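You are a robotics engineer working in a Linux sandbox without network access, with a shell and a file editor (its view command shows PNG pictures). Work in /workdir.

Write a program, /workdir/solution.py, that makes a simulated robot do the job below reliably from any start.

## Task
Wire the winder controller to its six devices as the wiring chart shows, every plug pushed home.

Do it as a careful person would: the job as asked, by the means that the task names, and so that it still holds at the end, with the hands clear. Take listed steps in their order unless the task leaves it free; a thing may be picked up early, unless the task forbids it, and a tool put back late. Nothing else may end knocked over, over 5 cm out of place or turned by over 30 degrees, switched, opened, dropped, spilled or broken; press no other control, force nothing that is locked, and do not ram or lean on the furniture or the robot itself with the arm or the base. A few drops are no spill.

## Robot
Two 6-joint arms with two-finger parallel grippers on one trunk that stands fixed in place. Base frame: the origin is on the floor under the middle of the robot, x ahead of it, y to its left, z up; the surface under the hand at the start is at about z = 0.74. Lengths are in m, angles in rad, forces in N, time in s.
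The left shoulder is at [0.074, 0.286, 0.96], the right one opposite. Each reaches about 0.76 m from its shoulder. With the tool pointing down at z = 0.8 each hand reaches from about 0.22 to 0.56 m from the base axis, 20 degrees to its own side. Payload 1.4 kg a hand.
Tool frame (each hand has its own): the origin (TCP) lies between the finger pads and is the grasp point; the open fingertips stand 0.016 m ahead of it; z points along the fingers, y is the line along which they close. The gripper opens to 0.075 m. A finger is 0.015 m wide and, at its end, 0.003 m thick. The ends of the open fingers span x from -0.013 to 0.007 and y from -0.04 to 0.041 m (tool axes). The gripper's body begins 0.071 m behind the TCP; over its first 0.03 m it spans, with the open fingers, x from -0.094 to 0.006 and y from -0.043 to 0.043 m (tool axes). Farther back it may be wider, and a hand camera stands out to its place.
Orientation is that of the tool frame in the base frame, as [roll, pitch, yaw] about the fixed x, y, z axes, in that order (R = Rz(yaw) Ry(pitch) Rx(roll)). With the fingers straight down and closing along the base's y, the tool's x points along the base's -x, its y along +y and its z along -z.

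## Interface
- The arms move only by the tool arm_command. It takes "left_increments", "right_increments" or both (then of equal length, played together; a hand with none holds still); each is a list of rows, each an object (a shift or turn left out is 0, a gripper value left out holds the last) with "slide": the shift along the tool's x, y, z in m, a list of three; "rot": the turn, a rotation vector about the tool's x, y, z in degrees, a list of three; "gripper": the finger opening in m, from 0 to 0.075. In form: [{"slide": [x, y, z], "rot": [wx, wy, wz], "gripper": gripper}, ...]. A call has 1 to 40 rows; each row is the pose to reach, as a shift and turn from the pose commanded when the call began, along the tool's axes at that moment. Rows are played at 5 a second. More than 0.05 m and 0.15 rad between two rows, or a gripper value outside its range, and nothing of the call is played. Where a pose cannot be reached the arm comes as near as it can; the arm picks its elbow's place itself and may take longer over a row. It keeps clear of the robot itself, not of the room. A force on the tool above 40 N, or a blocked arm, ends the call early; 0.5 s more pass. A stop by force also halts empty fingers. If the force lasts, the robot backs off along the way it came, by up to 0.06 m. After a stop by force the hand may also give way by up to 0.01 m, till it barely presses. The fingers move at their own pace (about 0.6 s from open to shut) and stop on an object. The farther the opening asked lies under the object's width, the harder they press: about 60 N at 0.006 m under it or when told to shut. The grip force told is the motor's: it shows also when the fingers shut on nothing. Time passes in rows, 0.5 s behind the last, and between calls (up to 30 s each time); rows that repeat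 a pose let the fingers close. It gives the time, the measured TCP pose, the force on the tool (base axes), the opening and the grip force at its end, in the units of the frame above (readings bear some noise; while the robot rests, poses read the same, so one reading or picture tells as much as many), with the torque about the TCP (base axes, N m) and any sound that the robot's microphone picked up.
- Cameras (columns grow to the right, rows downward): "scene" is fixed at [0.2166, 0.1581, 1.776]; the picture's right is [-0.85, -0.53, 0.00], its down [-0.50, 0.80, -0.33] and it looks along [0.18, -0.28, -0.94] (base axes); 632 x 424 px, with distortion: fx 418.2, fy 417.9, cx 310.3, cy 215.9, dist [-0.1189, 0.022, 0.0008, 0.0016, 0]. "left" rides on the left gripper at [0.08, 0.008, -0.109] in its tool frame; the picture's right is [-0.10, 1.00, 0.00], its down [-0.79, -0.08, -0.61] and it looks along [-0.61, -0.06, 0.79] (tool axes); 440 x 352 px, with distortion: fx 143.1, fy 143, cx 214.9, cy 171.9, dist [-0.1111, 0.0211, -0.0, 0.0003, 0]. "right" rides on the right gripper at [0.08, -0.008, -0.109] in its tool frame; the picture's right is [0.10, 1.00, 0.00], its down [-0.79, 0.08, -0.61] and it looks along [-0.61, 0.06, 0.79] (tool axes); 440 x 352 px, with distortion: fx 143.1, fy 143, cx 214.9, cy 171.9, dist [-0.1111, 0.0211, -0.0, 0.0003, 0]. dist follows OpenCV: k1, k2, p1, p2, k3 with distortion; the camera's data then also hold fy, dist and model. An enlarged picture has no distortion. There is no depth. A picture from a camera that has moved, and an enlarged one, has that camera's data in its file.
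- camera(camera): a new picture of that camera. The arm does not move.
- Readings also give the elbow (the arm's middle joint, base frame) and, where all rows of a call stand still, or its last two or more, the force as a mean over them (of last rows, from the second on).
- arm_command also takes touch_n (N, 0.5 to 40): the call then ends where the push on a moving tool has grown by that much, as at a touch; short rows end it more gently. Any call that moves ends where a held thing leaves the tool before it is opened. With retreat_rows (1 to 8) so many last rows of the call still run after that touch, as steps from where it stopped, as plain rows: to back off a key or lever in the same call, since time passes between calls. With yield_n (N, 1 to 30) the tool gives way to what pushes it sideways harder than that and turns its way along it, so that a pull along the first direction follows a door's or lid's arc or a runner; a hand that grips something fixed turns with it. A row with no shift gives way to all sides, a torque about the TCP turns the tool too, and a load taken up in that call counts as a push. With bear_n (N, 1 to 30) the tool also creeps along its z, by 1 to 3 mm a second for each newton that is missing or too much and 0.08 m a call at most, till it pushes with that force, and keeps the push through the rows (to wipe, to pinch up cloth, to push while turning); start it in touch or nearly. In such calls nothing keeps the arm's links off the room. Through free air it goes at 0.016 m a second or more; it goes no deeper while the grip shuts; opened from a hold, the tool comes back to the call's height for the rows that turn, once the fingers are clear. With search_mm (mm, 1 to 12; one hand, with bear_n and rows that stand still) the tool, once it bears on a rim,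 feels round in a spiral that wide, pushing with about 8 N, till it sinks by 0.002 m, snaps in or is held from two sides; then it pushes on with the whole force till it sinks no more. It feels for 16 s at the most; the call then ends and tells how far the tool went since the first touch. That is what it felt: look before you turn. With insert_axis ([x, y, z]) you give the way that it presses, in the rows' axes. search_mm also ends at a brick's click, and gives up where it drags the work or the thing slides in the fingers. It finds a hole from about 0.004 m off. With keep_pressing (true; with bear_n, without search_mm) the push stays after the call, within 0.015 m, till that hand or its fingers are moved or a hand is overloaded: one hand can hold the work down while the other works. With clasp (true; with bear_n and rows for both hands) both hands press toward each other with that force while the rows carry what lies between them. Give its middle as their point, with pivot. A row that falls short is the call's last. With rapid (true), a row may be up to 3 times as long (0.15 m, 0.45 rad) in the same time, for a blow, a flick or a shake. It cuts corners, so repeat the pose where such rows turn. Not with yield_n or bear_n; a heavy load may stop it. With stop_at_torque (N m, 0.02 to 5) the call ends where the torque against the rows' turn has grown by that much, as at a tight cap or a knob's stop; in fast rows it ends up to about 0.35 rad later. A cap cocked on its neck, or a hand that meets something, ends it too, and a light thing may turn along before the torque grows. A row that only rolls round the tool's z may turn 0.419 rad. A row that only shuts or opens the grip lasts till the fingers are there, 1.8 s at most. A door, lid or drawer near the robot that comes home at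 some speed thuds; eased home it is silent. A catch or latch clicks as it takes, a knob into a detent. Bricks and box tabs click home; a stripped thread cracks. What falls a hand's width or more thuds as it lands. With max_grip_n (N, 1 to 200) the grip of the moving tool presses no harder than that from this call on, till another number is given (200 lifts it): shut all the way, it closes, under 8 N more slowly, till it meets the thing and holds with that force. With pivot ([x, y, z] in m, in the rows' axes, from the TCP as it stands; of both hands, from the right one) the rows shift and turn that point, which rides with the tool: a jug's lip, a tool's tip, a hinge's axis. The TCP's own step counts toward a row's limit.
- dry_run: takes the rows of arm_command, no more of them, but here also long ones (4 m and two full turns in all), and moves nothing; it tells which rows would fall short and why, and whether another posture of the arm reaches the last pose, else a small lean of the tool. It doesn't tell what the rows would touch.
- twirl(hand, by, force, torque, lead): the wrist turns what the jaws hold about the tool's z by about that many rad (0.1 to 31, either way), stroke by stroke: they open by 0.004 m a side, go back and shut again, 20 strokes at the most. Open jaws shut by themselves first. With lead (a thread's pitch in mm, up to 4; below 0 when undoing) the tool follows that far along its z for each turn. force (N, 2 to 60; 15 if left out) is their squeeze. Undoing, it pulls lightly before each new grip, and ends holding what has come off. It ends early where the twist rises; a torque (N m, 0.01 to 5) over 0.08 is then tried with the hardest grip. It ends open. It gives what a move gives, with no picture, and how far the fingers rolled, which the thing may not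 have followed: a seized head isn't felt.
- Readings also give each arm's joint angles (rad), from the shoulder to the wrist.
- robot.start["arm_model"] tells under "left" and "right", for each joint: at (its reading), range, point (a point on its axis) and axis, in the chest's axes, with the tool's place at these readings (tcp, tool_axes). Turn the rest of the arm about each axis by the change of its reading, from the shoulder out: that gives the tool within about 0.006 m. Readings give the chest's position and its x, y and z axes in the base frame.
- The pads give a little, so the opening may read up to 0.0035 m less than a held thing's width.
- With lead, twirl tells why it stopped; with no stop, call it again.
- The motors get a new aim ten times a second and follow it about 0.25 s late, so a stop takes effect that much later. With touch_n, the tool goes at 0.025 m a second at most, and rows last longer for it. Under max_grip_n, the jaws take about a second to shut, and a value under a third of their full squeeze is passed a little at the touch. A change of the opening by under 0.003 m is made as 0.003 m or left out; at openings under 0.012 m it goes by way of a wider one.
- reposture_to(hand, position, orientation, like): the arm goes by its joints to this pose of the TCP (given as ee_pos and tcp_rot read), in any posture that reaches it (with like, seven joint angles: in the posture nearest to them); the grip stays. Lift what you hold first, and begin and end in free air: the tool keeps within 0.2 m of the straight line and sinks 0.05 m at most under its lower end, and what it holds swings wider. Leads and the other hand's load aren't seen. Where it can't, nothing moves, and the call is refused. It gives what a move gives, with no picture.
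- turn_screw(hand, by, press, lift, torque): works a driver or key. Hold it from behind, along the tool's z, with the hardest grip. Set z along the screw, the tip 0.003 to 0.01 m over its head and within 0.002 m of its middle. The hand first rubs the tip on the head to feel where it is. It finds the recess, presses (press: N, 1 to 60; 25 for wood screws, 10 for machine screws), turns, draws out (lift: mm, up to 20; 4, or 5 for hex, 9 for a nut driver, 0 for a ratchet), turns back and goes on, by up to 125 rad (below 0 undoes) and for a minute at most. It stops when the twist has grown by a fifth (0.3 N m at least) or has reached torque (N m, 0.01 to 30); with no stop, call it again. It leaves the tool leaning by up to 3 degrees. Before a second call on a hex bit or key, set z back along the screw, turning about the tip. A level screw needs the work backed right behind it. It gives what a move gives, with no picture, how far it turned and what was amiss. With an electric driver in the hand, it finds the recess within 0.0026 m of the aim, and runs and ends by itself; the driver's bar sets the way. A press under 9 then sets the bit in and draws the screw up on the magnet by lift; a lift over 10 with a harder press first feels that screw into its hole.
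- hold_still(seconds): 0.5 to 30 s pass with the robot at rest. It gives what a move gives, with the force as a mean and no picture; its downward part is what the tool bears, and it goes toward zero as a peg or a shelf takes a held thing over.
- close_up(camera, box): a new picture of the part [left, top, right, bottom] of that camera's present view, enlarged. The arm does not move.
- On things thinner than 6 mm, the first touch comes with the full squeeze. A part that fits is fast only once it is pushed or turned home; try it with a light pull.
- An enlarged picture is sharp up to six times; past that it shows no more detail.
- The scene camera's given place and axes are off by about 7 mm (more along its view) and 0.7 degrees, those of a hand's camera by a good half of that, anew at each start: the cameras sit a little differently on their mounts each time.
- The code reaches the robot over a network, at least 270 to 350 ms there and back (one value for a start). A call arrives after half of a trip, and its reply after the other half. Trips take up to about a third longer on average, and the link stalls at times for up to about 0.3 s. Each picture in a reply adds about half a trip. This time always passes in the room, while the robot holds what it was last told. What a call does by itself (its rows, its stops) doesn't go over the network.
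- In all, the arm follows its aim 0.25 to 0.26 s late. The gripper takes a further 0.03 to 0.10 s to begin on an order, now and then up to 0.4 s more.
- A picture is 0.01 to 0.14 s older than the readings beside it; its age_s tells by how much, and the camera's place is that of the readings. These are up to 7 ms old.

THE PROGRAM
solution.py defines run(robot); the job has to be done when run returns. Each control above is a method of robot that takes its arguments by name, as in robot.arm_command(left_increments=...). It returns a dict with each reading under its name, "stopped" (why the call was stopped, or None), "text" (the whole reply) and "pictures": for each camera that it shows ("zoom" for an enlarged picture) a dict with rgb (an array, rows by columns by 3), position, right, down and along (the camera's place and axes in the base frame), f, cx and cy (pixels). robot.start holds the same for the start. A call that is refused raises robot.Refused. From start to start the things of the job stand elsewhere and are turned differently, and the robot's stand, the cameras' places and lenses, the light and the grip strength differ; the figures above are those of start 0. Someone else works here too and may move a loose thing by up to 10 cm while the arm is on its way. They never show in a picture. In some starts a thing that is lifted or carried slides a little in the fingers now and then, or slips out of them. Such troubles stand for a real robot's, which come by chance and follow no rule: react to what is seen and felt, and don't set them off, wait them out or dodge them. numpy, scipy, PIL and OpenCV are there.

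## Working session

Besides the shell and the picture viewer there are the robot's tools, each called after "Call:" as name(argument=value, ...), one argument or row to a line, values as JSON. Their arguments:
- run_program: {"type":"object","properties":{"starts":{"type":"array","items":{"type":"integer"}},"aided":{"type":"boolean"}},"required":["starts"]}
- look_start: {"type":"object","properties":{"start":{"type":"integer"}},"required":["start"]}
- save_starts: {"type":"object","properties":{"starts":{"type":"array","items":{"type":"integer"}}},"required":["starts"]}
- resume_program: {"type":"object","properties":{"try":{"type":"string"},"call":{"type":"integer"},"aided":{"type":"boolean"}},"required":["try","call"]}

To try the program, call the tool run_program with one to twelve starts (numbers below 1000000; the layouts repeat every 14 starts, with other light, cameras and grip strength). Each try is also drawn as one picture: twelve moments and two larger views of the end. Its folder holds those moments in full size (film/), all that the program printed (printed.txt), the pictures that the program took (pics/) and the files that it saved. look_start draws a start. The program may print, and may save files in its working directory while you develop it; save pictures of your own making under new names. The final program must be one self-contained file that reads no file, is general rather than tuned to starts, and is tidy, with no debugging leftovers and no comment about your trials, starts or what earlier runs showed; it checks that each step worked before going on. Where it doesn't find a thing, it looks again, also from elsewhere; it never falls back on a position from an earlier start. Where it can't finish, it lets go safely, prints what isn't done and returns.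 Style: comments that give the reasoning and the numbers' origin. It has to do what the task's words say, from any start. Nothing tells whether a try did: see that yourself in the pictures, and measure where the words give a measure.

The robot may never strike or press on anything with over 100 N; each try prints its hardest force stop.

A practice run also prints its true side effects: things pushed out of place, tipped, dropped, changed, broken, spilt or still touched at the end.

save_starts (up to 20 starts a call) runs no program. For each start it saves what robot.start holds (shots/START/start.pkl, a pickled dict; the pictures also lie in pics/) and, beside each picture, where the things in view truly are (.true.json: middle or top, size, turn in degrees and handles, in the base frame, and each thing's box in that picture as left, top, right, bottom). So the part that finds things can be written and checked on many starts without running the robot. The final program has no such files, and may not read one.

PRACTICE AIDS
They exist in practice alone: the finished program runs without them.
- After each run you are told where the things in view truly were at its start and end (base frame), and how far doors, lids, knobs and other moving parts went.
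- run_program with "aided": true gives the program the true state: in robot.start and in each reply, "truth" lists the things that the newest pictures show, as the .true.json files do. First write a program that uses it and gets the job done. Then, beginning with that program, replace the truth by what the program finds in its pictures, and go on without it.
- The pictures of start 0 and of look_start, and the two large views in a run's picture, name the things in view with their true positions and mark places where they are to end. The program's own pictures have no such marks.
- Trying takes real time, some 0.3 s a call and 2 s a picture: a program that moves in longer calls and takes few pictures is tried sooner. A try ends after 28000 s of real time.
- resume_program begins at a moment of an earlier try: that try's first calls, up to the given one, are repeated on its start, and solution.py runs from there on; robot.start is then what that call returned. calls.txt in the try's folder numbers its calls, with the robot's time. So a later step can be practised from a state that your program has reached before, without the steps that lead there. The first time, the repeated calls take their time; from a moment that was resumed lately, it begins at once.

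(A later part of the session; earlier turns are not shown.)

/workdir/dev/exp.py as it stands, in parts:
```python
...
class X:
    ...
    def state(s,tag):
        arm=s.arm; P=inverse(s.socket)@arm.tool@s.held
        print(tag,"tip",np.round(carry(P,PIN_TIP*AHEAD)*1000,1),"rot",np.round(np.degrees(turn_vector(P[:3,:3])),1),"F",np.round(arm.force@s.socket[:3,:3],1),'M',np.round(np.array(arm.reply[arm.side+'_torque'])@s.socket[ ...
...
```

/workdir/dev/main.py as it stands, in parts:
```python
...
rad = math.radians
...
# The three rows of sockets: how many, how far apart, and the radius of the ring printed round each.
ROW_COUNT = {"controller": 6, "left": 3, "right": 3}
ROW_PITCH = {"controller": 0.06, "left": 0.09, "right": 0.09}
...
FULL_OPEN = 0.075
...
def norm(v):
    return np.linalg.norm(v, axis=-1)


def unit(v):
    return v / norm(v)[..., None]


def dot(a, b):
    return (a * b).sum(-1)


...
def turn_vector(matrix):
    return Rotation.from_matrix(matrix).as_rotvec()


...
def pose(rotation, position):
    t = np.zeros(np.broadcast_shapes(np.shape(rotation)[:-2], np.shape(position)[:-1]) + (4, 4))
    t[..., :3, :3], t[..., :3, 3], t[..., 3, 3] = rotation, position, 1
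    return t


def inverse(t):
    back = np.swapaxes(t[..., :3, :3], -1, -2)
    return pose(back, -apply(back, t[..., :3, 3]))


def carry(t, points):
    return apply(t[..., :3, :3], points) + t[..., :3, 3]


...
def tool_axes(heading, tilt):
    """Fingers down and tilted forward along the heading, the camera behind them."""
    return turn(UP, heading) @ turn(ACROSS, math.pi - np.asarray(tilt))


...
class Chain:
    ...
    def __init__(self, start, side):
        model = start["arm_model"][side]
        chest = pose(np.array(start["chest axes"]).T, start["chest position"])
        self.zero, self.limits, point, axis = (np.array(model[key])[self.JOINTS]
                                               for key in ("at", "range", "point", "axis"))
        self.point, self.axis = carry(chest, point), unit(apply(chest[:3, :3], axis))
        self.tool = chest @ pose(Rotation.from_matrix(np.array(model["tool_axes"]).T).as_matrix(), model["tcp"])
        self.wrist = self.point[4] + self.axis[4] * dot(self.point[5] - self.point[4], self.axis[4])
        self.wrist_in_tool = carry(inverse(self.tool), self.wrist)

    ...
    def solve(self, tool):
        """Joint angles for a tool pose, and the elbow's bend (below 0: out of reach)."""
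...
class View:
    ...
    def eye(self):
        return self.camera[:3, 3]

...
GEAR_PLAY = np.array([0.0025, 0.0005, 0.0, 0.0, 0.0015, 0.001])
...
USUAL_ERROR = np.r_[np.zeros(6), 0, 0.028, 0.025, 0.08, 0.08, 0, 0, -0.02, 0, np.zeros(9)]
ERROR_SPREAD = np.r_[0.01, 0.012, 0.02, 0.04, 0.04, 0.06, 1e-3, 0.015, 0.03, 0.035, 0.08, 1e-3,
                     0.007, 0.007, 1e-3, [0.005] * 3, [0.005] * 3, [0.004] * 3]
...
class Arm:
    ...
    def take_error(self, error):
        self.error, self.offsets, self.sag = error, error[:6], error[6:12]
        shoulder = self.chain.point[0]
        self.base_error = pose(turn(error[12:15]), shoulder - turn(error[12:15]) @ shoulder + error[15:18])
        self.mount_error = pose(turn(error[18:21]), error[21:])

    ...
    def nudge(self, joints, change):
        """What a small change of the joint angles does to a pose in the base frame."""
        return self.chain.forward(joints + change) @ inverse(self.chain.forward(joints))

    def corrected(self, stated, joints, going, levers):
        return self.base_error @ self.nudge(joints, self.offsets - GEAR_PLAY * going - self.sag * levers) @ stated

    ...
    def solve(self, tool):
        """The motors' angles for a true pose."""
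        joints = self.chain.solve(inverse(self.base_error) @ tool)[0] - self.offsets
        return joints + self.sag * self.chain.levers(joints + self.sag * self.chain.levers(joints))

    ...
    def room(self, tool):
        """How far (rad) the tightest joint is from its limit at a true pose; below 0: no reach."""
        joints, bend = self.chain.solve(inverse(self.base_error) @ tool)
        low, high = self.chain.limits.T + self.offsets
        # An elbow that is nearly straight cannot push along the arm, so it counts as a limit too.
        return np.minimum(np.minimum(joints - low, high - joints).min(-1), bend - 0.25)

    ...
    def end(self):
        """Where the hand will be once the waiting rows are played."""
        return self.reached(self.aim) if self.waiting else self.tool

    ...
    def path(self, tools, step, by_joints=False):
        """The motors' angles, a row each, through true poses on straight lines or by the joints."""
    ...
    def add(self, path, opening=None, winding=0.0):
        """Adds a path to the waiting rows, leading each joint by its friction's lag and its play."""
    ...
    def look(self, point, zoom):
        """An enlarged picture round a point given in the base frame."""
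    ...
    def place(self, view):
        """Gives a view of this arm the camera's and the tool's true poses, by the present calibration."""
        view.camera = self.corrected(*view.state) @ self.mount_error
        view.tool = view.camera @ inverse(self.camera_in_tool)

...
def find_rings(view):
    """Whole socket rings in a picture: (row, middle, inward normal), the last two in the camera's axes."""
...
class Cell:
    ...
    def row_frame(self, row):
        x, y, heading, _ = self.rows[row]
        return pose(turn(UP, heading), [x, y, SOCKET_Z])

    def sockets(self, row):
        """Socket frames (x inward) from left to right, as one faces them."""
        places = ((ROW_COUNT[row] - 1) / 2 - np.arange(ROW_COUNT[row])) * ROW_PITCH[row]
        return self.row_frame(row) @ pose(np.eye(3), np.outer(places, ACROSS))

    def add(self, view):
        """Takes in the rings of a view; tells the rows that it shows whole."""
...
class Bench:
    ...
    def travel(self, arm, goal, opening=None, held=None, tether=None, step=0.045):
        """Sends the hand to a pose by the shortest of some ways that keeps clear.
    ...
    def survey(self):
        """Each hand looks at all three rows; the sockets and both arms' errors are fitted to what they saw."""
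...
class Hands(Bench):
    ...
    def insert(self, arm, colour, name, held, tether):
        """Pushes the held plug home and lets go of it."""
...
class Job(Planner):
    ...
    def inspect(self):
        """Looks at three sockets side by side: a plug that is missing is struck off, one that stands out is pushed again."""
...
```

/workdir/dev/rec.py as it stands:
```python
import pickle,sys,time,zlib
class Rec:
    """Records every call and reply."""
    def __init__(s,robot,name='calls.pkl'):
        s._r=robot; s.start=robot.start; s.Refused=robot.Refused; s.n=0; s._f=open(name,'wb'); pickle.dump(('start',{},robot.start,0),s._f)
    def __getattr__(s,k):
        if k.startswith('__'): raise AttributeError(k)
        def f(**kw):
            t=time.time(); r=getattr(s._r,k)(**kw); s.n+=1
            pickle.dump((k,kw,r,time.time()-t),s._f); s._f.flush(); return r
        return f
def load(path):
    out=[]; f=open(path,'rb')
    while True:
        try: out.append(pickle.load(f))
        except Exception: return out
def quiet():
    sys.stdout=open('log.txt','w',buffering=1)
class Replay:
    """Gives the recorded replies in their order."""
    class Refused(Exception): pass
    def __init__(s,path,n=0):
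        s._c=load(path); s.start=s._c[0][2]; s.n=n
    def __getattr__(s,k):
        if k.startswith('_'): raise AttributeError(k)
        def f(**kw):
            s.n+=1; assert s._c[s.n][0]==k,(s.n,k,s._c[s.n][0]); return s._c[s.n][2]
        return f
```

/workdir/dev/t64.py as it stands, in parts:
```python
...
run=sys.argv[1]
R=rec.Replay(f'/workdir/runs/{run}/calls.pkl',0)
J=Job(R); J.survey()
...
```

```bash
cd /workdir/dev; cat > t65.py <<'PY'
from devrun import *
import main,inspect,copy
main.DEBUG=lambda *a,**k:None
run=sys.argv[1]
R=rec.Replay(f'/workdir/runs/{run}/calls.pkl',0)
J=Job(R); J.survey()
C=J.cell
src=inspect.getsource(main.find_rings).replace('< 0.045','< 0.2').replace('< 0.25:','< 0.4:')
exec(src,main.__dict__)
for arm in J.arms: arm.take_error(USUAL_ERROR)
for i,v in enumerate(C.views):
    v.arm.place(v); v.rings=main.find_rings(v)
arm=J.left
C.rows={'controller':[0.47,-0.1,0,0],'left':[0.325,0.24,math.pi/2,0],'right':[0.325,-0.44,-math.pi/2,0]}
S=[]
for i,v in enumerate(C.views):
    if v.arm is arm:
        for row in C.rows:
            rings=sorted((r for r in v.rings if r[0]==row),key=lambda r:-carry(v.camera,r[1])@C.sockets(row)[0,:3,1])
            for k,(_,m,n) in enumerate(rings): S.append((i,v,row,k,m,n))
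def mis(e,S,detail=False):
    arm.take_error(e); out=[(e-USUAL_ERROR)/ERROR_SPREAD]
    for i,v,row,k,m,n in S:
        cam=arm.corrected(*v.state)@arm.mount_error
        local=inverse(cam)@C.sockets(row)[k]; miss=local[:3,3]-m; s=unit(m)
        out+=[(miss-0.75*s*dot(s,miss))/0.0005,np.cross(local[:3,0],n)/rad(2)]
        if detail: print('  ',i,row,k,np.round((miss-s*dot(s,miss))*1000,1),round(dot(s,miss)*1000,1),np.round(np.degrees(np.cross(local[:3,0],n)),1))
    return np.concatenate(out)
def ls(S):
    e=USUAL_ERROR.copy()
    for _ in range(6):
        now=mis(e,S); Jm=np.column_stack([mis(e+1e-6*c,S)-now for c in np.eye(len(e))])/1e-6
        e=e-np.linalg.lstsq(Jm,now,rcond=None)[0]
    return e
for drop in (None,5,6,7,8,9,10):
    T=[s for s in S if s[0]!=drop]; e=ls(T)
    print(drop,round(float(np.sqrt(np.mean(mis(e,T)**2))),2),np.round((e-USUAL_ERROR)/ERROR_SPREAD,1))
    if drop is None: mis(e,T,True)
print(R.start['arm_model']['left'],R.start['chest position'],R.start['chest axes'])
PY
python t65.py 032_start100
```

```text
survey: misfit 1.46 {'controller': [0.482, -0.104, 0.016, -0.008], 'right': [0.335, -0.45, -1.564, -0.001], 'left': [0.336, 0.241, 1.643, 0.002]}
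None 4.65 [  6.8   1.1   0.4  -3.1  -0.3   1.6   0.  -19.4   8.3  -0.1  12.   -0.    7.5  -8.2  -0.7   0.6  -0.4   2.4   8.6   2.5   4.    4.5  -1.7   2.4]
   5 right 0 [-1.8  1.8  1.7] -4.0 [ 4.7  0.7 -0.3]
   6 right 0 [5.9 0.2 0.6] -8.5 [ 7.   0.  -0.4]
   7 right 0 [-1.1 -4.4 -1.5] -13.6 [2.4 0.  0.3]
   7 right 1 [-1.9 -4.7 -1.6] -7.6 [ 1.3 -0.5  0.2]
   7 right 2 [-2.8 -4.8 -1.8] -7.5 [1.3 0.1 0.2]
   8 controller 0 [ 0.6 -0.4 -0.9] -1.7 [ 1.1 -0.5 -0.5]
   8 controller 1 [0.1 0.3 0.1] -2.2 [ 1.2 -0.8 -0.6]
   8 controller 2 [-0.2  1.1  0.8] -1.6 [ 1.  -0.9 -0.5]
   8 controller 3 [-0.3  2.   1.3] -1.4 [ 1.4 -0.8 -0.7]
   8 controller 4 [-0.2  2.9  1.7] -1.5 [ 1.  -1.9 -0.5]
   8 controller 5 [0.2 3.8 2.2] 2.6 [ 0.4 -2.5 -0.2]
   8 right 0 [1.6 5.2 4.1] -6.3 [ 0.5 -1.   0.9]
   9 left 0 [0.2 7.5 3.1] 4.4 [ 1.2  1.  -1.2]
   9 left 1 [1.3 3.  0.9] 4.6 [ 1.   0.9 -1. ]
   9 left 2 [ 3.4 -2.1 -0. ] 7.4 [ 0.5  0.3 -0.4]
   10 controller 0 [-1.3 -9.5 -6. ] 0.7 [-1.4  0.3 -1.8]
   10 left 0 [1.2 1.4 0.2] -7.8 [ 1.2  0.8 -1.3]
   10 left 1 [-1.1 -1.2 -0.3] -9.3 [ 1.2  1.2 -1.5]
   10 left 2 [-2.8 -3.9 -1.3] -8.9 [ 0.7 -0.1 -0.6]
5 4.71 [  6.9   1.7   0.1  -3.   -0.2   1.6  -0.  -20.1   8.1   0.1  12.6  -0.    7.5  -8.1  -0.7   0.4  -0.2   2.7   9.2   1.9   4.    4.8  -2.3   2.6]
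6 4.32 [  6.6   2.2  -3.8   0.   -0.8   1.5  -0.  -16.5   2.3   3.2   7.1  -0.    5.1  -9.3  -0.6   2.    1.2  -4.7   7.1   3.7   3.2   4.3  -0.8   0.5]
7 2.59 [ -0.1  -1.9   6.1  -5.2  -0.4   0.2  -0.  -11.1   6.   -0.8   7.8  -0.    1.5   0.9   0.   -1.1  -5.1   1.9  -0.9  -1.   -0.6   1.    3.9  -0.7]
8 4.01 [  4.4  -0.2   1.5  -5.3  -0.9   0.6   0.  -19.9  14.    4.2   7.8  -0.   10.4  -3.2  -0.4   0.   -1.9   1.5   6.2   2.2   4.7   4.5   4.9   0.5]
9 3.87 [  5.4   2.2   6.   -5.1  -1.9   1.7   0.  -15.    2.4  -3.6   2.   -0.    7.7 -10.8  -0.5   3.6   0.7  11.8   6.2   4.6   6.2   3.   -8.6  -1.3]
10 3.61 [  4.3   1.6   6.4  -5.4  -2.2   1.8  -0.  -13.5   4.1  -5.   11.9  -0.    7.3 -12.5  -0.4   2.8   1.1   4.7   7.2   7.4   6.8   1.2   2.3   2. ]
{'at': [-0.45675, 0.09948, 0.0, 1.62926, 1.40656, 1.58162, -0.45082], 'range': [[-2.58309, 3.01942], [-1.53589, 2.05949], [0.0, 0.0], [0.03491, 3.05433], [-1.53589, 1.53589], [0.03491, 3.10669], [-2.05949, 2.05949]], 'point': [[0.06, 0.3, -0.0409], [0.078, 0.3088, 0.0], [0.078, 0.3088, 0.0], [0.1015, 0.3204, 0.2627], [0.3271, 0.4312, 0.2834], [0.363, 0.4489, 0.2096], [0.3275, 0.4319, 0.1741]], 'axis': [[0.0, 0.0, -1.0], [-0.441, 0.8975, 0.0], [0.0, 0.0, 0.0], [-0.441, 0.8975, 0.0], [-0.441, 0.8975, 0.0], [0.8975, 0.441, 0.0061], [-0.0007, -0.0124, 0.9999]], 'slides': [False, False, False, False, False, False, False], 'tcp': [0.2836, 0.4333, 0.0431], 'tool_axes': [[-1.0, -0.006, -0.0008], [-0.006, 0.9999, 0.0124], [0.0007, 0.0124, -0.9999]]} [-0.0002, -0.0, 0.9599] [[1.0, -0.0004, 0.0], [0.0004, 1.0, 0.0], [0.0, 0.0, 1.0]]
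```

```bash
cd /workdir/dev; cat > t66.py <<'PY'
from devrun import *
import main,inspect,copy
main.DEBUG=lambda *a,**k:None
run=sys.argv[1]; cx,cy=float(sys.argv[2]),float(sys.argv[3])
R=rec.Replay(f'/workdir/runs/{run}/calls.pkl',0)
J=Job(R); J.survey()
C=J.cell
src=inspect.getsource(main.find_rings).replace('< 0.045','< 0.2').replace('< 0.25:','< 0.4:').replace('> 60','> 30')
exec(src,main.__dict__)
C.rows={'controller':[cx,cy,0,0],'left':[cx-0.145,cy+0.34,math.pi/2,0],'right':[cx-0.145,cy-0.34,-math.pi/2,0]}
for arm in J.arms: arm.take_error(0*USUAL_ERROR)
for i,v in enumerate(C.views):
    arm=v.arm; arm.place(v); v.rings=main.find_rings(v); S=[]
    for row in C.rows:
        rings=sorted((r for r in v.rings if r[0]==row),key=lambda r:-carry(v.camera,r[1])@C.sockets(row)[0,:3,1])
        for k,(_,m,n) in enumerate(rings):
            if len(rings)<ROW_COUNT[row]: k=norm(C.sockets(row)[:,:3,3]-carry(v.camera,m)).argmin() if row!='controller' else 0
            S.append((row,k,m,n))
    if len(S)<3: continue
    def mis(e):
        cam=arm.nudge(v.state[1],e)@v.state[0]; out=[e/0.3]
        for row,k,m,n in S:
            local=inverse(cam)@C.sockets(row)[k]; miss=local[:3,3]-m; s=unit(m)
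            out+=[(miss-0.75*s*dot(s,miss))/0.0005,np.cross(local[:3,0],n)/rad(1)]
        return np.concatenate(out)
    e=np.zeros(6)
    for _ in range(8):
        now=mis(e); Jm=np.column_stack([mis(e+1e-6*c)-now for c in np.eye(6)])/1e-6
        e=e-np.linalg.lstsq(Jm,now,rcond=None)[0]
    T=arm.nudge(v.state[1],e); tool=v.state[0]@inverse(arm.mount)
    print(i,arm.side,len(S),'q',np.round(v.state[1],2),'dq',np.round(e,3),'rms',round(float(np.sqrt(np.mean(mis(e)**2))),2),'tcp err',np.round(((T@tool)-tool)[:3,3]*1000),'rot',np.round(np.degrees(turn_vector(T[:3,:3])),1))
PY
python t66.py 032_start100 0.47 -0.1;  python t66.py 032_start119 0.47 -0.1; python t66.py 032_start112 0.57 -0.1; python t66.py 032_start108 0.52 -0.1
```

```text
survey: misfit 1.46 {'controller': [0.482, -0.104, 0.016, -0.008], 'right': [0.335, -0.45, -1.564, -0.001], 'left': [0.336, 0.241, 1.643, 0.002]}
0 right 6 q [ 0.88 -0.01  2.15  0.35  2.19  0.66] dq [ 0.013 -0.006  0.014 -0.019  0.023  0.062] rms 0.54 tcp err [-1.  3.  1.] rot [ 2.5 -1.2 -2.3]
1 right 6 q [ 0.51 -0.13  2.25  0.32  1.67  0.13] dq [ 0.033 -0.021  0.026 -0.028  0.043  0.072] rms 0.56 tcp err [-4.  6.  1.] rot [ 1.6 -1.2 -2.8]
2 right 3 q [0.17 0.35 1.65 1.29 2.26 1.78] dq [-0.006 -0.02   0.034 -0.045  0.001  0.051] rms 0.33 tcp err [ 4. -2. -2.] rot [ 0.2 -3.6 -2.6]
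3 right 3 q [-0.08 -0.38  2.38  0.74  2.08  0.87] dq [ 0.004 -0.008  0.015 -0.027  0.008  0.06 ] rms 0.29 tcp err [ 5.  1. -1.] rot [ 0.5 -2.9 -2.7]
4 right 3 q [ 0.67  0.38  1.57  0.57  0.92 -0.7 ] dq [ 0.016 -0.022  0.046 -0.055  0.026  0.068] rms 0.28 tcp err [-5.  3. -2.] rot [ 0.2  0.8 -2.5]
7 left 3 q [1.38 0.26 1.73 0.26 1.56 0.02] dq [ 0.066 -0.043  0.124 -0.132  0.053  0.016] rms 0.67 tcp err [-25.   1.  -9.] rot [-2.8 -1.6 -0.8]
8 left 7 q [1.11 0.22 1.9  0.27 2.12 0.59] dq [ 0.067 -0.056  0.085 -0.118  0.037  0.033] rms 0.69 tcp err [-22. -14.  10.] rot [-5.4 -2.8 -1.2]
9 left 3 q [0.55 0.15 1.75 1.38 1.96 1.89] dq [ 0.075 -0.072  0.084 -0.098 -0.01   0.072] rms 0.43 tcp err [ -7. -22.  -2.] rot [-3.7 -5.3 -0.4]
10 left 4 q [0.88 0.08 1.94 1.31 2.2  1.9 ] dq [ 0.094 -0.031  0.041 -0.052 -0.024  0.118] rms 0.47 tcp err [-15. -26.  -4.] rot [-5.3 -3.4  0.3]
survey: misfit 0.42 {'controller': [0.468, -0.101, -0.005, -0.008], 'right': [0.322, -0.441, -1.578, -0.004], 'left': [0.322, 0.241, 1.569, -0.0]}
0 right 6 q [ 0.87 -0.01  2.17  0.34  2.19  0.67] dq [ 0.006 -0.001  0.026 -0.036  0.02   0.011] rms 0.55 tcp err [ 0. -1. -4.] rot [ 0.3 -1.1 -0.7]
1 right 6 q [ 0.54 -0.11  2.23  0.33  1.68  0.14] dq [ 0.022 -0.015  0.041 -0.04   0.03   0.027] rms 0.66 tcp err [-4.  2. -5.] rot [ 0.3 -1.  -1. ]
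2 right 3 q [0.16 0.34 1.66 1.28 2.25 1.78] dq [ 0.015  0.007  0.014 -0.02   0.024  0.038] rms 0.26 tcp err [ 3.  1. -4.] rot [-1.4 -1.6 -0.7]
3 right 3 q [-0.06 -0.38  2.39  0.74  2.09  0.88] dq [ 0.036 -0.003  0.025 -0.023  0.033  0.046] rms 0.51 tcp err [ 2.  4. -4.] rot [-1.  -1.3 -0.7]
4 right 3 q [ 0.66  0.4   1.53  0.6   0.93 -0.7 ] dq [-0.004 -0.003  0.039 -0.037  0.     0.021] rms 0.29 tcp err [-1. -3. -9.] rot [-0.   0.9 -1. ]
5 left 3 q [ 0.98  0.52  1.33  0.49  1.11 -0.4 ] dq [-0.021 -0.023  0.095 -0.059 -0.007 -0.004] rms 0.28 tcp err [  4.  12. -16.] rot [0.4 0.5 0.8]
6 left 7 q [1.12 0.2  1.97 0.25 2.12 0.56] dq [ 0.004 -0.003  0.046 -0.029  0.018  0.001] rms 0.64 tcp err [ -2.   8. -11.] rot [ 1.  -0.3  0.5]
7 left 3 q [0.53 0.13 1.77 1.37 1.96 1.87] dq [ 0.031  0.024 -0.007  0.013  0.011  0.046] rms 0.26 tcp err [-2. -6. -4.] rot [1.2 0.1 0.5]
8 left 3 q [0.85 0.07 1.97 1.27 2.2  1.88] dq [ 0.018  0.034 -0.007  0.017  0.007  0.046] rms 0.2 tcp err [-2. -2. -5.] rot [ 1.2 -0.   1. ]
survey: misfit 0.68 {'controller': [0.569, -0.104, -0.013, -0.003], 'right': [0.42, -0.443, -1.592, -0.004], 'left': [0.427, 0.238, 1.569, 0.004]}
0 right 6 q [ 0.86 -0.02  2.17  0.34  2.18  0.66] dq [-0.022  0.043 -0.015 -0.027  0.024 -0.056] rms 0.37 tcp err [12. -6. -5.] rot [-3.3 -0.7  0. ]
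1 right 6 q [0.44 0.2  1.91 0.33 1.62 0.08] dq [ 0.028  0.042 -0.026  0.004  0.066 -0.014] rms 0.77 tcp err [ 4.  3. -8.] rot [-3.6 -0.4 -0.2]
2 right 3 q [0.17 0.34 1.67 1.28 2.26 1.78] dq [ 0.005  0.004  0.025 -0.035  0.057 -0.046] rms 0.44 tcp err [ 1. -7. -3.] rot [-3.1  0.9  2.7]
3 right 3 q [0.   0.05 2.03 0.71 2.11 0.96] dq [ 0.007  0.044 -0.016 -0.01   0.044 -0.035] rms 0.31 tcp err [ 4. -5. -6.] rot [-3.   2.1  1.1]
4 right 3 q [ 0.66  0.38  1.55  0.59  0.93 -0.7 ] dq [ 0.028  0.034 -0.015 -0.007  0.059  0.001] rms 0.44 tcp err [  1.   7. -13.] rot [-2.6 -1.2 -0.3]
5 left 3 q [ 0.8   0.8   0.85  0.76  0.99 -0.56] dq [ 0.016 -0.063  0.124 -0.087  0.066  0.017] rms 0.52 tcp err [-2.  3. -4.] rot [ 0.9 -2.3  2.3]
6 left 7 q [0.91 0.33 1.82 0.2  1.98 0.39] dq [ 0.036 -0.008 -0.005  0.019  0.081  0.014] rms 0.84 tcp err [-6. -1.  6.] rot [ 1.7 -2.2  1.7]
7 left 3 q [0.35 0.51 1.32 1.41 1.82 1.94] dq [ 0.025  0.001 -0.021  0.014  0.055  0.009] rms 0.42 tcp err [ 2. -1.  5.] rot [ 2.8 -1.6 -1.3]
8 left 3 q [0.65 0.29 1.7  1.19 2.22 1.62] dq [ 0.032  0.025 -0.052  0.052  0.055  0.034] rms 0.3 tcp err [ 3. -5.  9.] rot [ 2.7 -1.8 -0.5]
survey: misfit 0.55 {'controller': [0.516, -0.105, -0.006, -0.004], 'right': [0.369, -0.445, -1.583, -0.009], 'left': [0.372, 0.236, 1.572, -0.004]}
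0 right 6 q [ 0.87 -0.01  2.16  0.35  2.19  0.66] dq [ 0.051 -0.025  0.014  0.002  0.071  0.013] rms 0.4 tcp err [-8.  3.  8.] rot [-1.1 -2.9  0. ]
1 right 6 q [0.45 0.06 2.07 0.3  1.62 0.08] dq [ 0.038 -0.051  0.037 -0.015  0.059  0.001] rms 0.64 tcp err [-8.  2.  8.] rot [-1.5 -2.6 -0.1]
2 right 3 q [0.17 0.35 1.66 1.29 2.26 1.79] dq [ 0.052 -0.018  0.016 -0.002  0.051  0.029] rms 0.38 tcp err [ 1. 10.  6.] rot [-2.8 -1.9  2.2]
3 right 3 q [-0.06 -0.18  2.25  0.69  2.08  0.89] dq [ 0.053 -0.034  0.005  0.023  0.058  0.026] rms 0.24 tcp err [-3.  6.  9.] rot [-2.6 -1.   0.6]
4 right 3 q [ 0.66  0.38  1.55  0.59  0.93 -0.7 ] dq [ 0.016 -0.027  0.03  -0.024  0.047 -0.008] rms 0.37 tcp err [-1. -1.  1.] rot [-1.  -2.6 -0.4]
7 left 3 q [ 0.92  0.72  1.02  0.56  1.22 -0.29] dq [-0.567  0.098  0.501 -0.381 -0.829 -0.45 ] rms 31.87 tcp err [  97.  193. -128.] rot [-21.1   7.4 -13.1]
8 left 3 q [ 0.63  0.92  0.93  0.39  0.54 -0.61] dq [-0.026  0.011  0.001  0.056 -0.027 -0.001] rms 0.45 tcp err [  1.  15. -11.] rot [1.5 3.7 0.3]
9 left 7 q [0.99 0.3  1.86 0.22 2.03 0.46] dq [-0.038  0.024 -0.003  0.017 -0.034 -0.025] rms 0.71 tcp err [  8.  11. -13.] rot [ 2.   2.  -0.1]
10 left 3 q [0.59 0.32 1.66 1.32 1.99 1.94] dq [-0.026  0.05  -0.064  0.062 -0.004  0.005] rms 0.42 tcp err [5. 6. 0.] rot [1.3 2.3 1.8]
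11 left 3 q [0.75 0.15 1.86 1.23 2.21 1.75] dq [-0.039  0.046 -0.051  0.05  -0.007 -0.006] rms 0.33 tcp err [ 6.  8. -0.] rot [1.5 2.4 2. ]
```

```bash
cd /workdir/dev; cat > t67.py <<'PY'
from devrun import *
import main,inspect,copy
main.DEBUG=lambda *a,**k:None
run=sys.argv[1]; cx,cy=float(sys.argv[2]),float(sys.argv[3])
R=rec.Replay(f'/workdir/runs/{run}/calls.pkl',0)
J=Job(R); J.survey()
C=J.cell
src=inspect.getsource(main.find_rings).replace('< 0.045','< 0.2').replace('< 0.25:','< 0.4:').replace('> 60','> 30')
exec(src,main.__dict__)
C.rows={'controller':[cx,cy,0,0],'left':[cx-0.145,cy+0.34,math.pi/2,0],'right':[cx-0.145,cy-0.34,-math.pi/2,0]}
arm=J.left; arm.take_error(USUAL_ERROR); S=[]
for i,v in enumerate(C.views):
    if v.arm is not arm: continue
    arm.place(v); v.rings=main.find_rings(v)
    for row in C.rows:
        rings=sorted((r for r in v.rings if r[0]==row),key=lambda r:-carry(v.camera,r[1])@C.sockets(row)[0,:3,1])
        for k,(_,m,n) in enumerate(rings):
            if len(rings)<ROW_COUNT[row]: k=norm(C.sockets(row)[:,:3,3]-carry(v.camera,m)).argmin() if row!='controller' else 0
            S.append((i,v,row,k,m,n))
print([(s[0],s[2],s[3]) for s in S])
def mis(e,spread,detail=False):
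    arm.take_error(e[:24]); out=[(e-np.r_[USUAL_ERROR,np.zeros(len(e)-24)])/spread]
    for i,v,row,k,m,n in S:
        cam0,q,going,lev=v.state
        cam=arm.base_error@arm.nudge(q,arm.offsets-GEAR_PLAY*going-arm.sag*lev+e[24:30]*(q-[0.9,0.3,1.7,0.8,1.7,0.7])+e[30:36]*going)@cam0@arm.mount_error
        local=inverse(cam)@C.sockets(row)[k]; miss=local[:3,3]-m*(1+e[36]); s=unit(m)
        out+=[(miss-0.75*s*dot(s,miss))/0.0005,np.cross(local[:3,0],n)/rad(2)]
        if detail: print('  ',i,row,k,np.round((miss-s*dot(s,miss))*1000,1),round(dot(s,miss)*1000,1),np.round(np.degrees(np.cross(local[:3,0],n)),1))
    return np.concatenate(out)
def ls(spread):
    e=np.r_[USUAL_ERROR,np.zeros(13)]
    for _ in range(5):
        now=mis(e,spread); Jm=np.column_stack([mis(e+1e-6*c,spread)-now for c in np.eye(len(e))])/1e-6
        e=e-np.linalg.lstsq(Jm,now,rcond=None)[0]
    return e
base=np.r_[ERROR_SPREAD,[1e-4]*12,0.01]
for name,idx,val in (('none',[],0),('offsets',range(6),0.2),('sag',range(6,12),1),('basetilt',range(12,15),0.2),('baseshift',range(15,18),0.1),('camturn',range(18,21),0.2),('camshift',range(21,24),0.1),('gain',range(24,30),0.2),('play',range(30,36),0.05),('scale',[36],0.2)):
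    sp=base.copy(); sp[list(idx)]=val
    if name!='none': sp[:6]=0.2
    e=ls(sp); r=mis(e,sp)
    print(name,round(float(r@r)),'offs',np.round(e[:6],3),np.round(e[list(idx)],3))
PY
python t67.py 032_start100 0.47 -0.1
```

```text
survey: misfit 1.46 {'controller': [0.482, -0.104, 0.016, -0.008], 'right': [0.335, -0.45, -1.564, -0.001], 'left': [0.336, 0.241, 1.643, 0.002]}
[(5, 'right', np.int64(0)), (6, 'right', np.int64(0)), (7, 'right', 0), (7, 'right', 1), (7, 'right', 2), (8, 'controller', 0), (8, 'controller', 1), (8, 'controller', 2), (8, 'controller', 3), (8, 'controller', 4), (8, 'controller', 5), (8, 'right', np.int64(0)), (9, 'left', 0), (9, 'left', 1), (9, 'left', 2), (10, 'controller', 0), (10, 'left', 0), (10, 'left', 1), (10, 'left', 2)]
none 2605 offs [ 0.07   0.008  0.016 -0.131 -0.003  0.088] []
offsets 2532 offs [ 0.085  0.014  0.011 -0.126  0.003  0.096] [ 0.085  0.014  0.011 -0.126  0.003  0.096]
sag 1546 offs [ 0.094  0.255 -0.243 -0.047  0.032  0.102] [ 0.    -0.472  0.54   0.311  1.874 -1.105]
basetilt 2415 offs [ 0.045 -0.023  0.028 -0.123  0.004  0.097] [ 0.066 -0.071 -0.044]
baseshift 2529 offs [ 0.085  0.01   0.017 -0.13   0.003  0.096] [ 0.006 -0.004  0.006]
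camturn 2383 offs [ 0.106 -0.032  0.004 -0.101  0.013  0.172] [ 0.07  -0.007  0.082]
camshift 2486 offs [ 0.094  0.016 -0.002 -0.116  0.008  0.104] [ 0.026 -0.003  0.011]
gain 893 offs [ 0.027 -0.099  0.108 -0.194 -0.041  0.052] [ 0.04  -0.075 -0.015  0.009 -0.031 -0.06 ]
play 397 offs [ 0.043 -0.168  0.217 -0.143  0.001  0.044] [ 0.008 -0.02  -0.024 -0.027 -0.026  0.003]
scale 2529 offs [ 0.085  0.014  0.011 -0.127  0.003  0.096] [-0.019]
```

```bash
cd /workdir/dev; cat > exp31.py <<'PY'
import sys
sys.path.insert(0,'/workdir/dev')
from devrun import *
def run(robot):
    robot=rec.Rec(robot); rec.quiet()
    J=Job(robot); J.cell.rows={'controller':[0.47,-0.1,0,0],'left':[0.325,0.24,math.pi/2,0],'right':[0.325,-0.44,-math.pi/2,0]}
    arm=J.left; out=[]
    def shoot(tag):
        for row in J.cell.rows:
            p=J.cell.row_frame(row)[:3,3]; cam=arm.end@arm.camera_in_tool
            local=carry(inverse(cam),p); sight=unit(p-cam[:3,3])
            if unit(local)[2]>0.45 and sight@J.cell.row_frame(row)[:3,0]>0.4:
                v=arm.look(p,np.clip(norm(local)*(4.6 if row=='controller' else 6),1.6,3))
                out.append((tag,v.rgb.astype(np.uint8),v.f,v.centre,v.state,arm.reply['left_wrist_force']))
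    n=0
    for x,y,h,t in ((0.3,0.0,0,45),(0.3,-0.1,-30,45),(0.3,-0.18,-50,50),(0.25,-0.12,-50,50),(0.2,-0.15,-50,45),(0.33,-0.16,-70,45),(0.4,-0.18,-80,45),(0.32,-0.05,-30,35),
                    (0.3,0.02,40,40),(0.28,0.1,40,35),(0.25,0.05,45,45),(0.33,0.08,50,35),(0.3,0.15,0,35),(0.25,0.12,-20,45),(0.35,0.0,10,25),(0.27,-0.02,20,30)):
        tool=pose(tool_axes(rad(h),rad(t)),[x,y,0.96])
        if arm.room(tool)<0.08: print('skip',x,y,h,t); continue
        J.travel(arm,tool,FULL_OPEN); shoot(n); n+=1
        if n%3==1:
            q=arm.solve(tool)
            for s in (1,-1):
                arm.add(np.array([q-s*0.05,q-s*0.05,q-s*0.025,q])); shoot(n); n+=1
    pickle.dump(out,open('cal.pkl','wb'))
PY
cp exp31.py ../solution.py
```

```text
(no output)
```

Call:
run_program(
  starts=[100,119],
)

```text
start 100: the program ran to its end; ended at 126 s after 130 calls; force stops 0; side effects: none; picture: runs/033_start100/film.png
truly, at the start (base frame, m): orange lead middle [0.286, -0.022, 0.743]; orange plug middle [0.298, 0.212, 0.748], turned -3.0 degrees; orange plug middle [0.275, -0.256, 0.748], turned 177.0 degrees; purple lead middle [0.41, -0.134, 0.744]; purple plug middle [0.46, 0.094, 0.748], turned -8.0 degrees; purple plug middle [0.375, -0.364, 0.748], turned -177.0 degrees; yellow lead middle [0.305, -0.154, 0.743]; yellow plug middle [0.297, 0.08, 0.748], turned -1.0 degrees; yellow plug middle [0.318, -0.388, 0.748], turned -177.0 degrees; red lead middle [0.221, -0.077, 0.743]; red plug middle [0.234, 0.157, 0.748], turned -3.0 degrees; red plug middle [0.207, -0.31, 0.748], turned 177.0 degrees; blue lead middle [0.408, -0.069, 0.744]; blue plug middle [0.401, 0.164, 0.748], turned -5.0 degrees; blue plug middle [0.426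, -0.301, 0.748], turned -177.0 degrees; white lead middle [0.411, -0.013, 0.743]
truly, at the end (base frame, m): orange lead middle [0.286, -0.022, 0.743]; orange plug middle [0.298, 0.212, 0.748], turned -3.0 degrees; orange plug middle [0.275, -0.256, 0.748], turned 177.0 degrees; purple lead middle [0.41, -0.134, 0.744]; purple plug middle [0.46, 0.094, 0.748], turned -8.0 degrees; purple plug middle [0.375, -0.364, 0.748], turned -177.0 degrees; yellow lead middle [0.305, -0.154, 0.743]; yellow plug middle [0.297, 0.08, 0.748], turned -1.0 degrees; yellow plug middle [0.318, -0.388, 0.748], turned -177.0 degrees; red lead middle [0.221, -0.077, 0.743]; red plug middle [0.234, 0.157, 0.748], turned -3.0 degrees; red plug middle [0.207, -0.31, 0.748], turned 177.0 degrees; blue lead middle [0.408, -0.069, 0.744]; blue plug middle [0.401, 0.164, 0.748], turned -5.0 degrees; blue plug middle [0.426, -0.301, 0.748], turned -177.0 degrees; white lead middle [0.411, -0.013, 0.743]

start 119: the program ran to its end; ended at 131 s after 130 calls; force stops 0; side effects: none; picture: runs/033_start119/film.png
truly, at the start (base frame, m): orange lead middle [0.258, -0.034, 0.743]; orange plug middle [0.265, 0.2, 0.748], turned -2.0 degrees; orange plug middle [0.251, -0.268, 0.748], turned 178.0 degrees; purple lead middle [0.426, -0.168, 0.744]; purple plug middle [0.455, 0.064, 0.748], turned -5.0 degrees; purple plug middle [0.422, -0.401, 0.748], turned -174.0 degrees; yellow lead middle [0.294, -0.146, 0.743]; yellow plug middle [0.285, 0.088, 0.748], turned 2.0 degrees; yellow plug middle [0.302, -0.38, 0.748], turned -178.0 degrees; red lead middle [0.203, -0.124, 0.743]; red plug middle [0.186, 0.109, 0.748], turned 4.0 degrees; red plug middle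 [0.219, -0.358, 0.748], turned -176.0 degrees; blue lead middle [0.438, -0.086, 0.743]; blue plug middle [0.409, 0.144, 0.748], turned 0.0 degrees; blue plug middle [0.453, -0.316, 0.748], turned 177.0 degrees; white lead middle [0.353, -0.033, 0.743]
truly, at the end (base frame, m): orange lead middle [0.258, -0.034, 0.743]; orange plug middle [0.265, 0.2, 0.748], turned -2.0 degrees; orange plug middle [0.251, -0.268, 0.748], turned 178.0 degrees; purple lead middle [0.426, -0.168, 0.744]; purple plug middle [0.455, 0.064, 0.748], turned -5.0 degrees; purple plug middle [0.422, -0.401, 0.748], turned -174.0 degrees; yellow lead middle [0.294, -0.146, 0.743]; yellow plug middle [0.285, 0.088, 0.748], turned 2.0 degrees; yellow plug middle [0.302, -0.38, 0.748], turned -178.0 degrees; red lead middle [0.203, -0.124, 0.743]; red plug middle [0.186, 0.109, 0.748], turned 4.0 degrees; red plug middle [0.219, -0.358, 0.748], turned -176.0 degrees; blue lead middle [0.438, -0.086, 0.743]; blue plug middle [0.409, 0.144, 0.748], turned 0.0 degrees; blue plug middle [0.453, -0.316, 0.748], turned 177.0 degrees; white lead middle [0.353, -0.033, 0.743]
```

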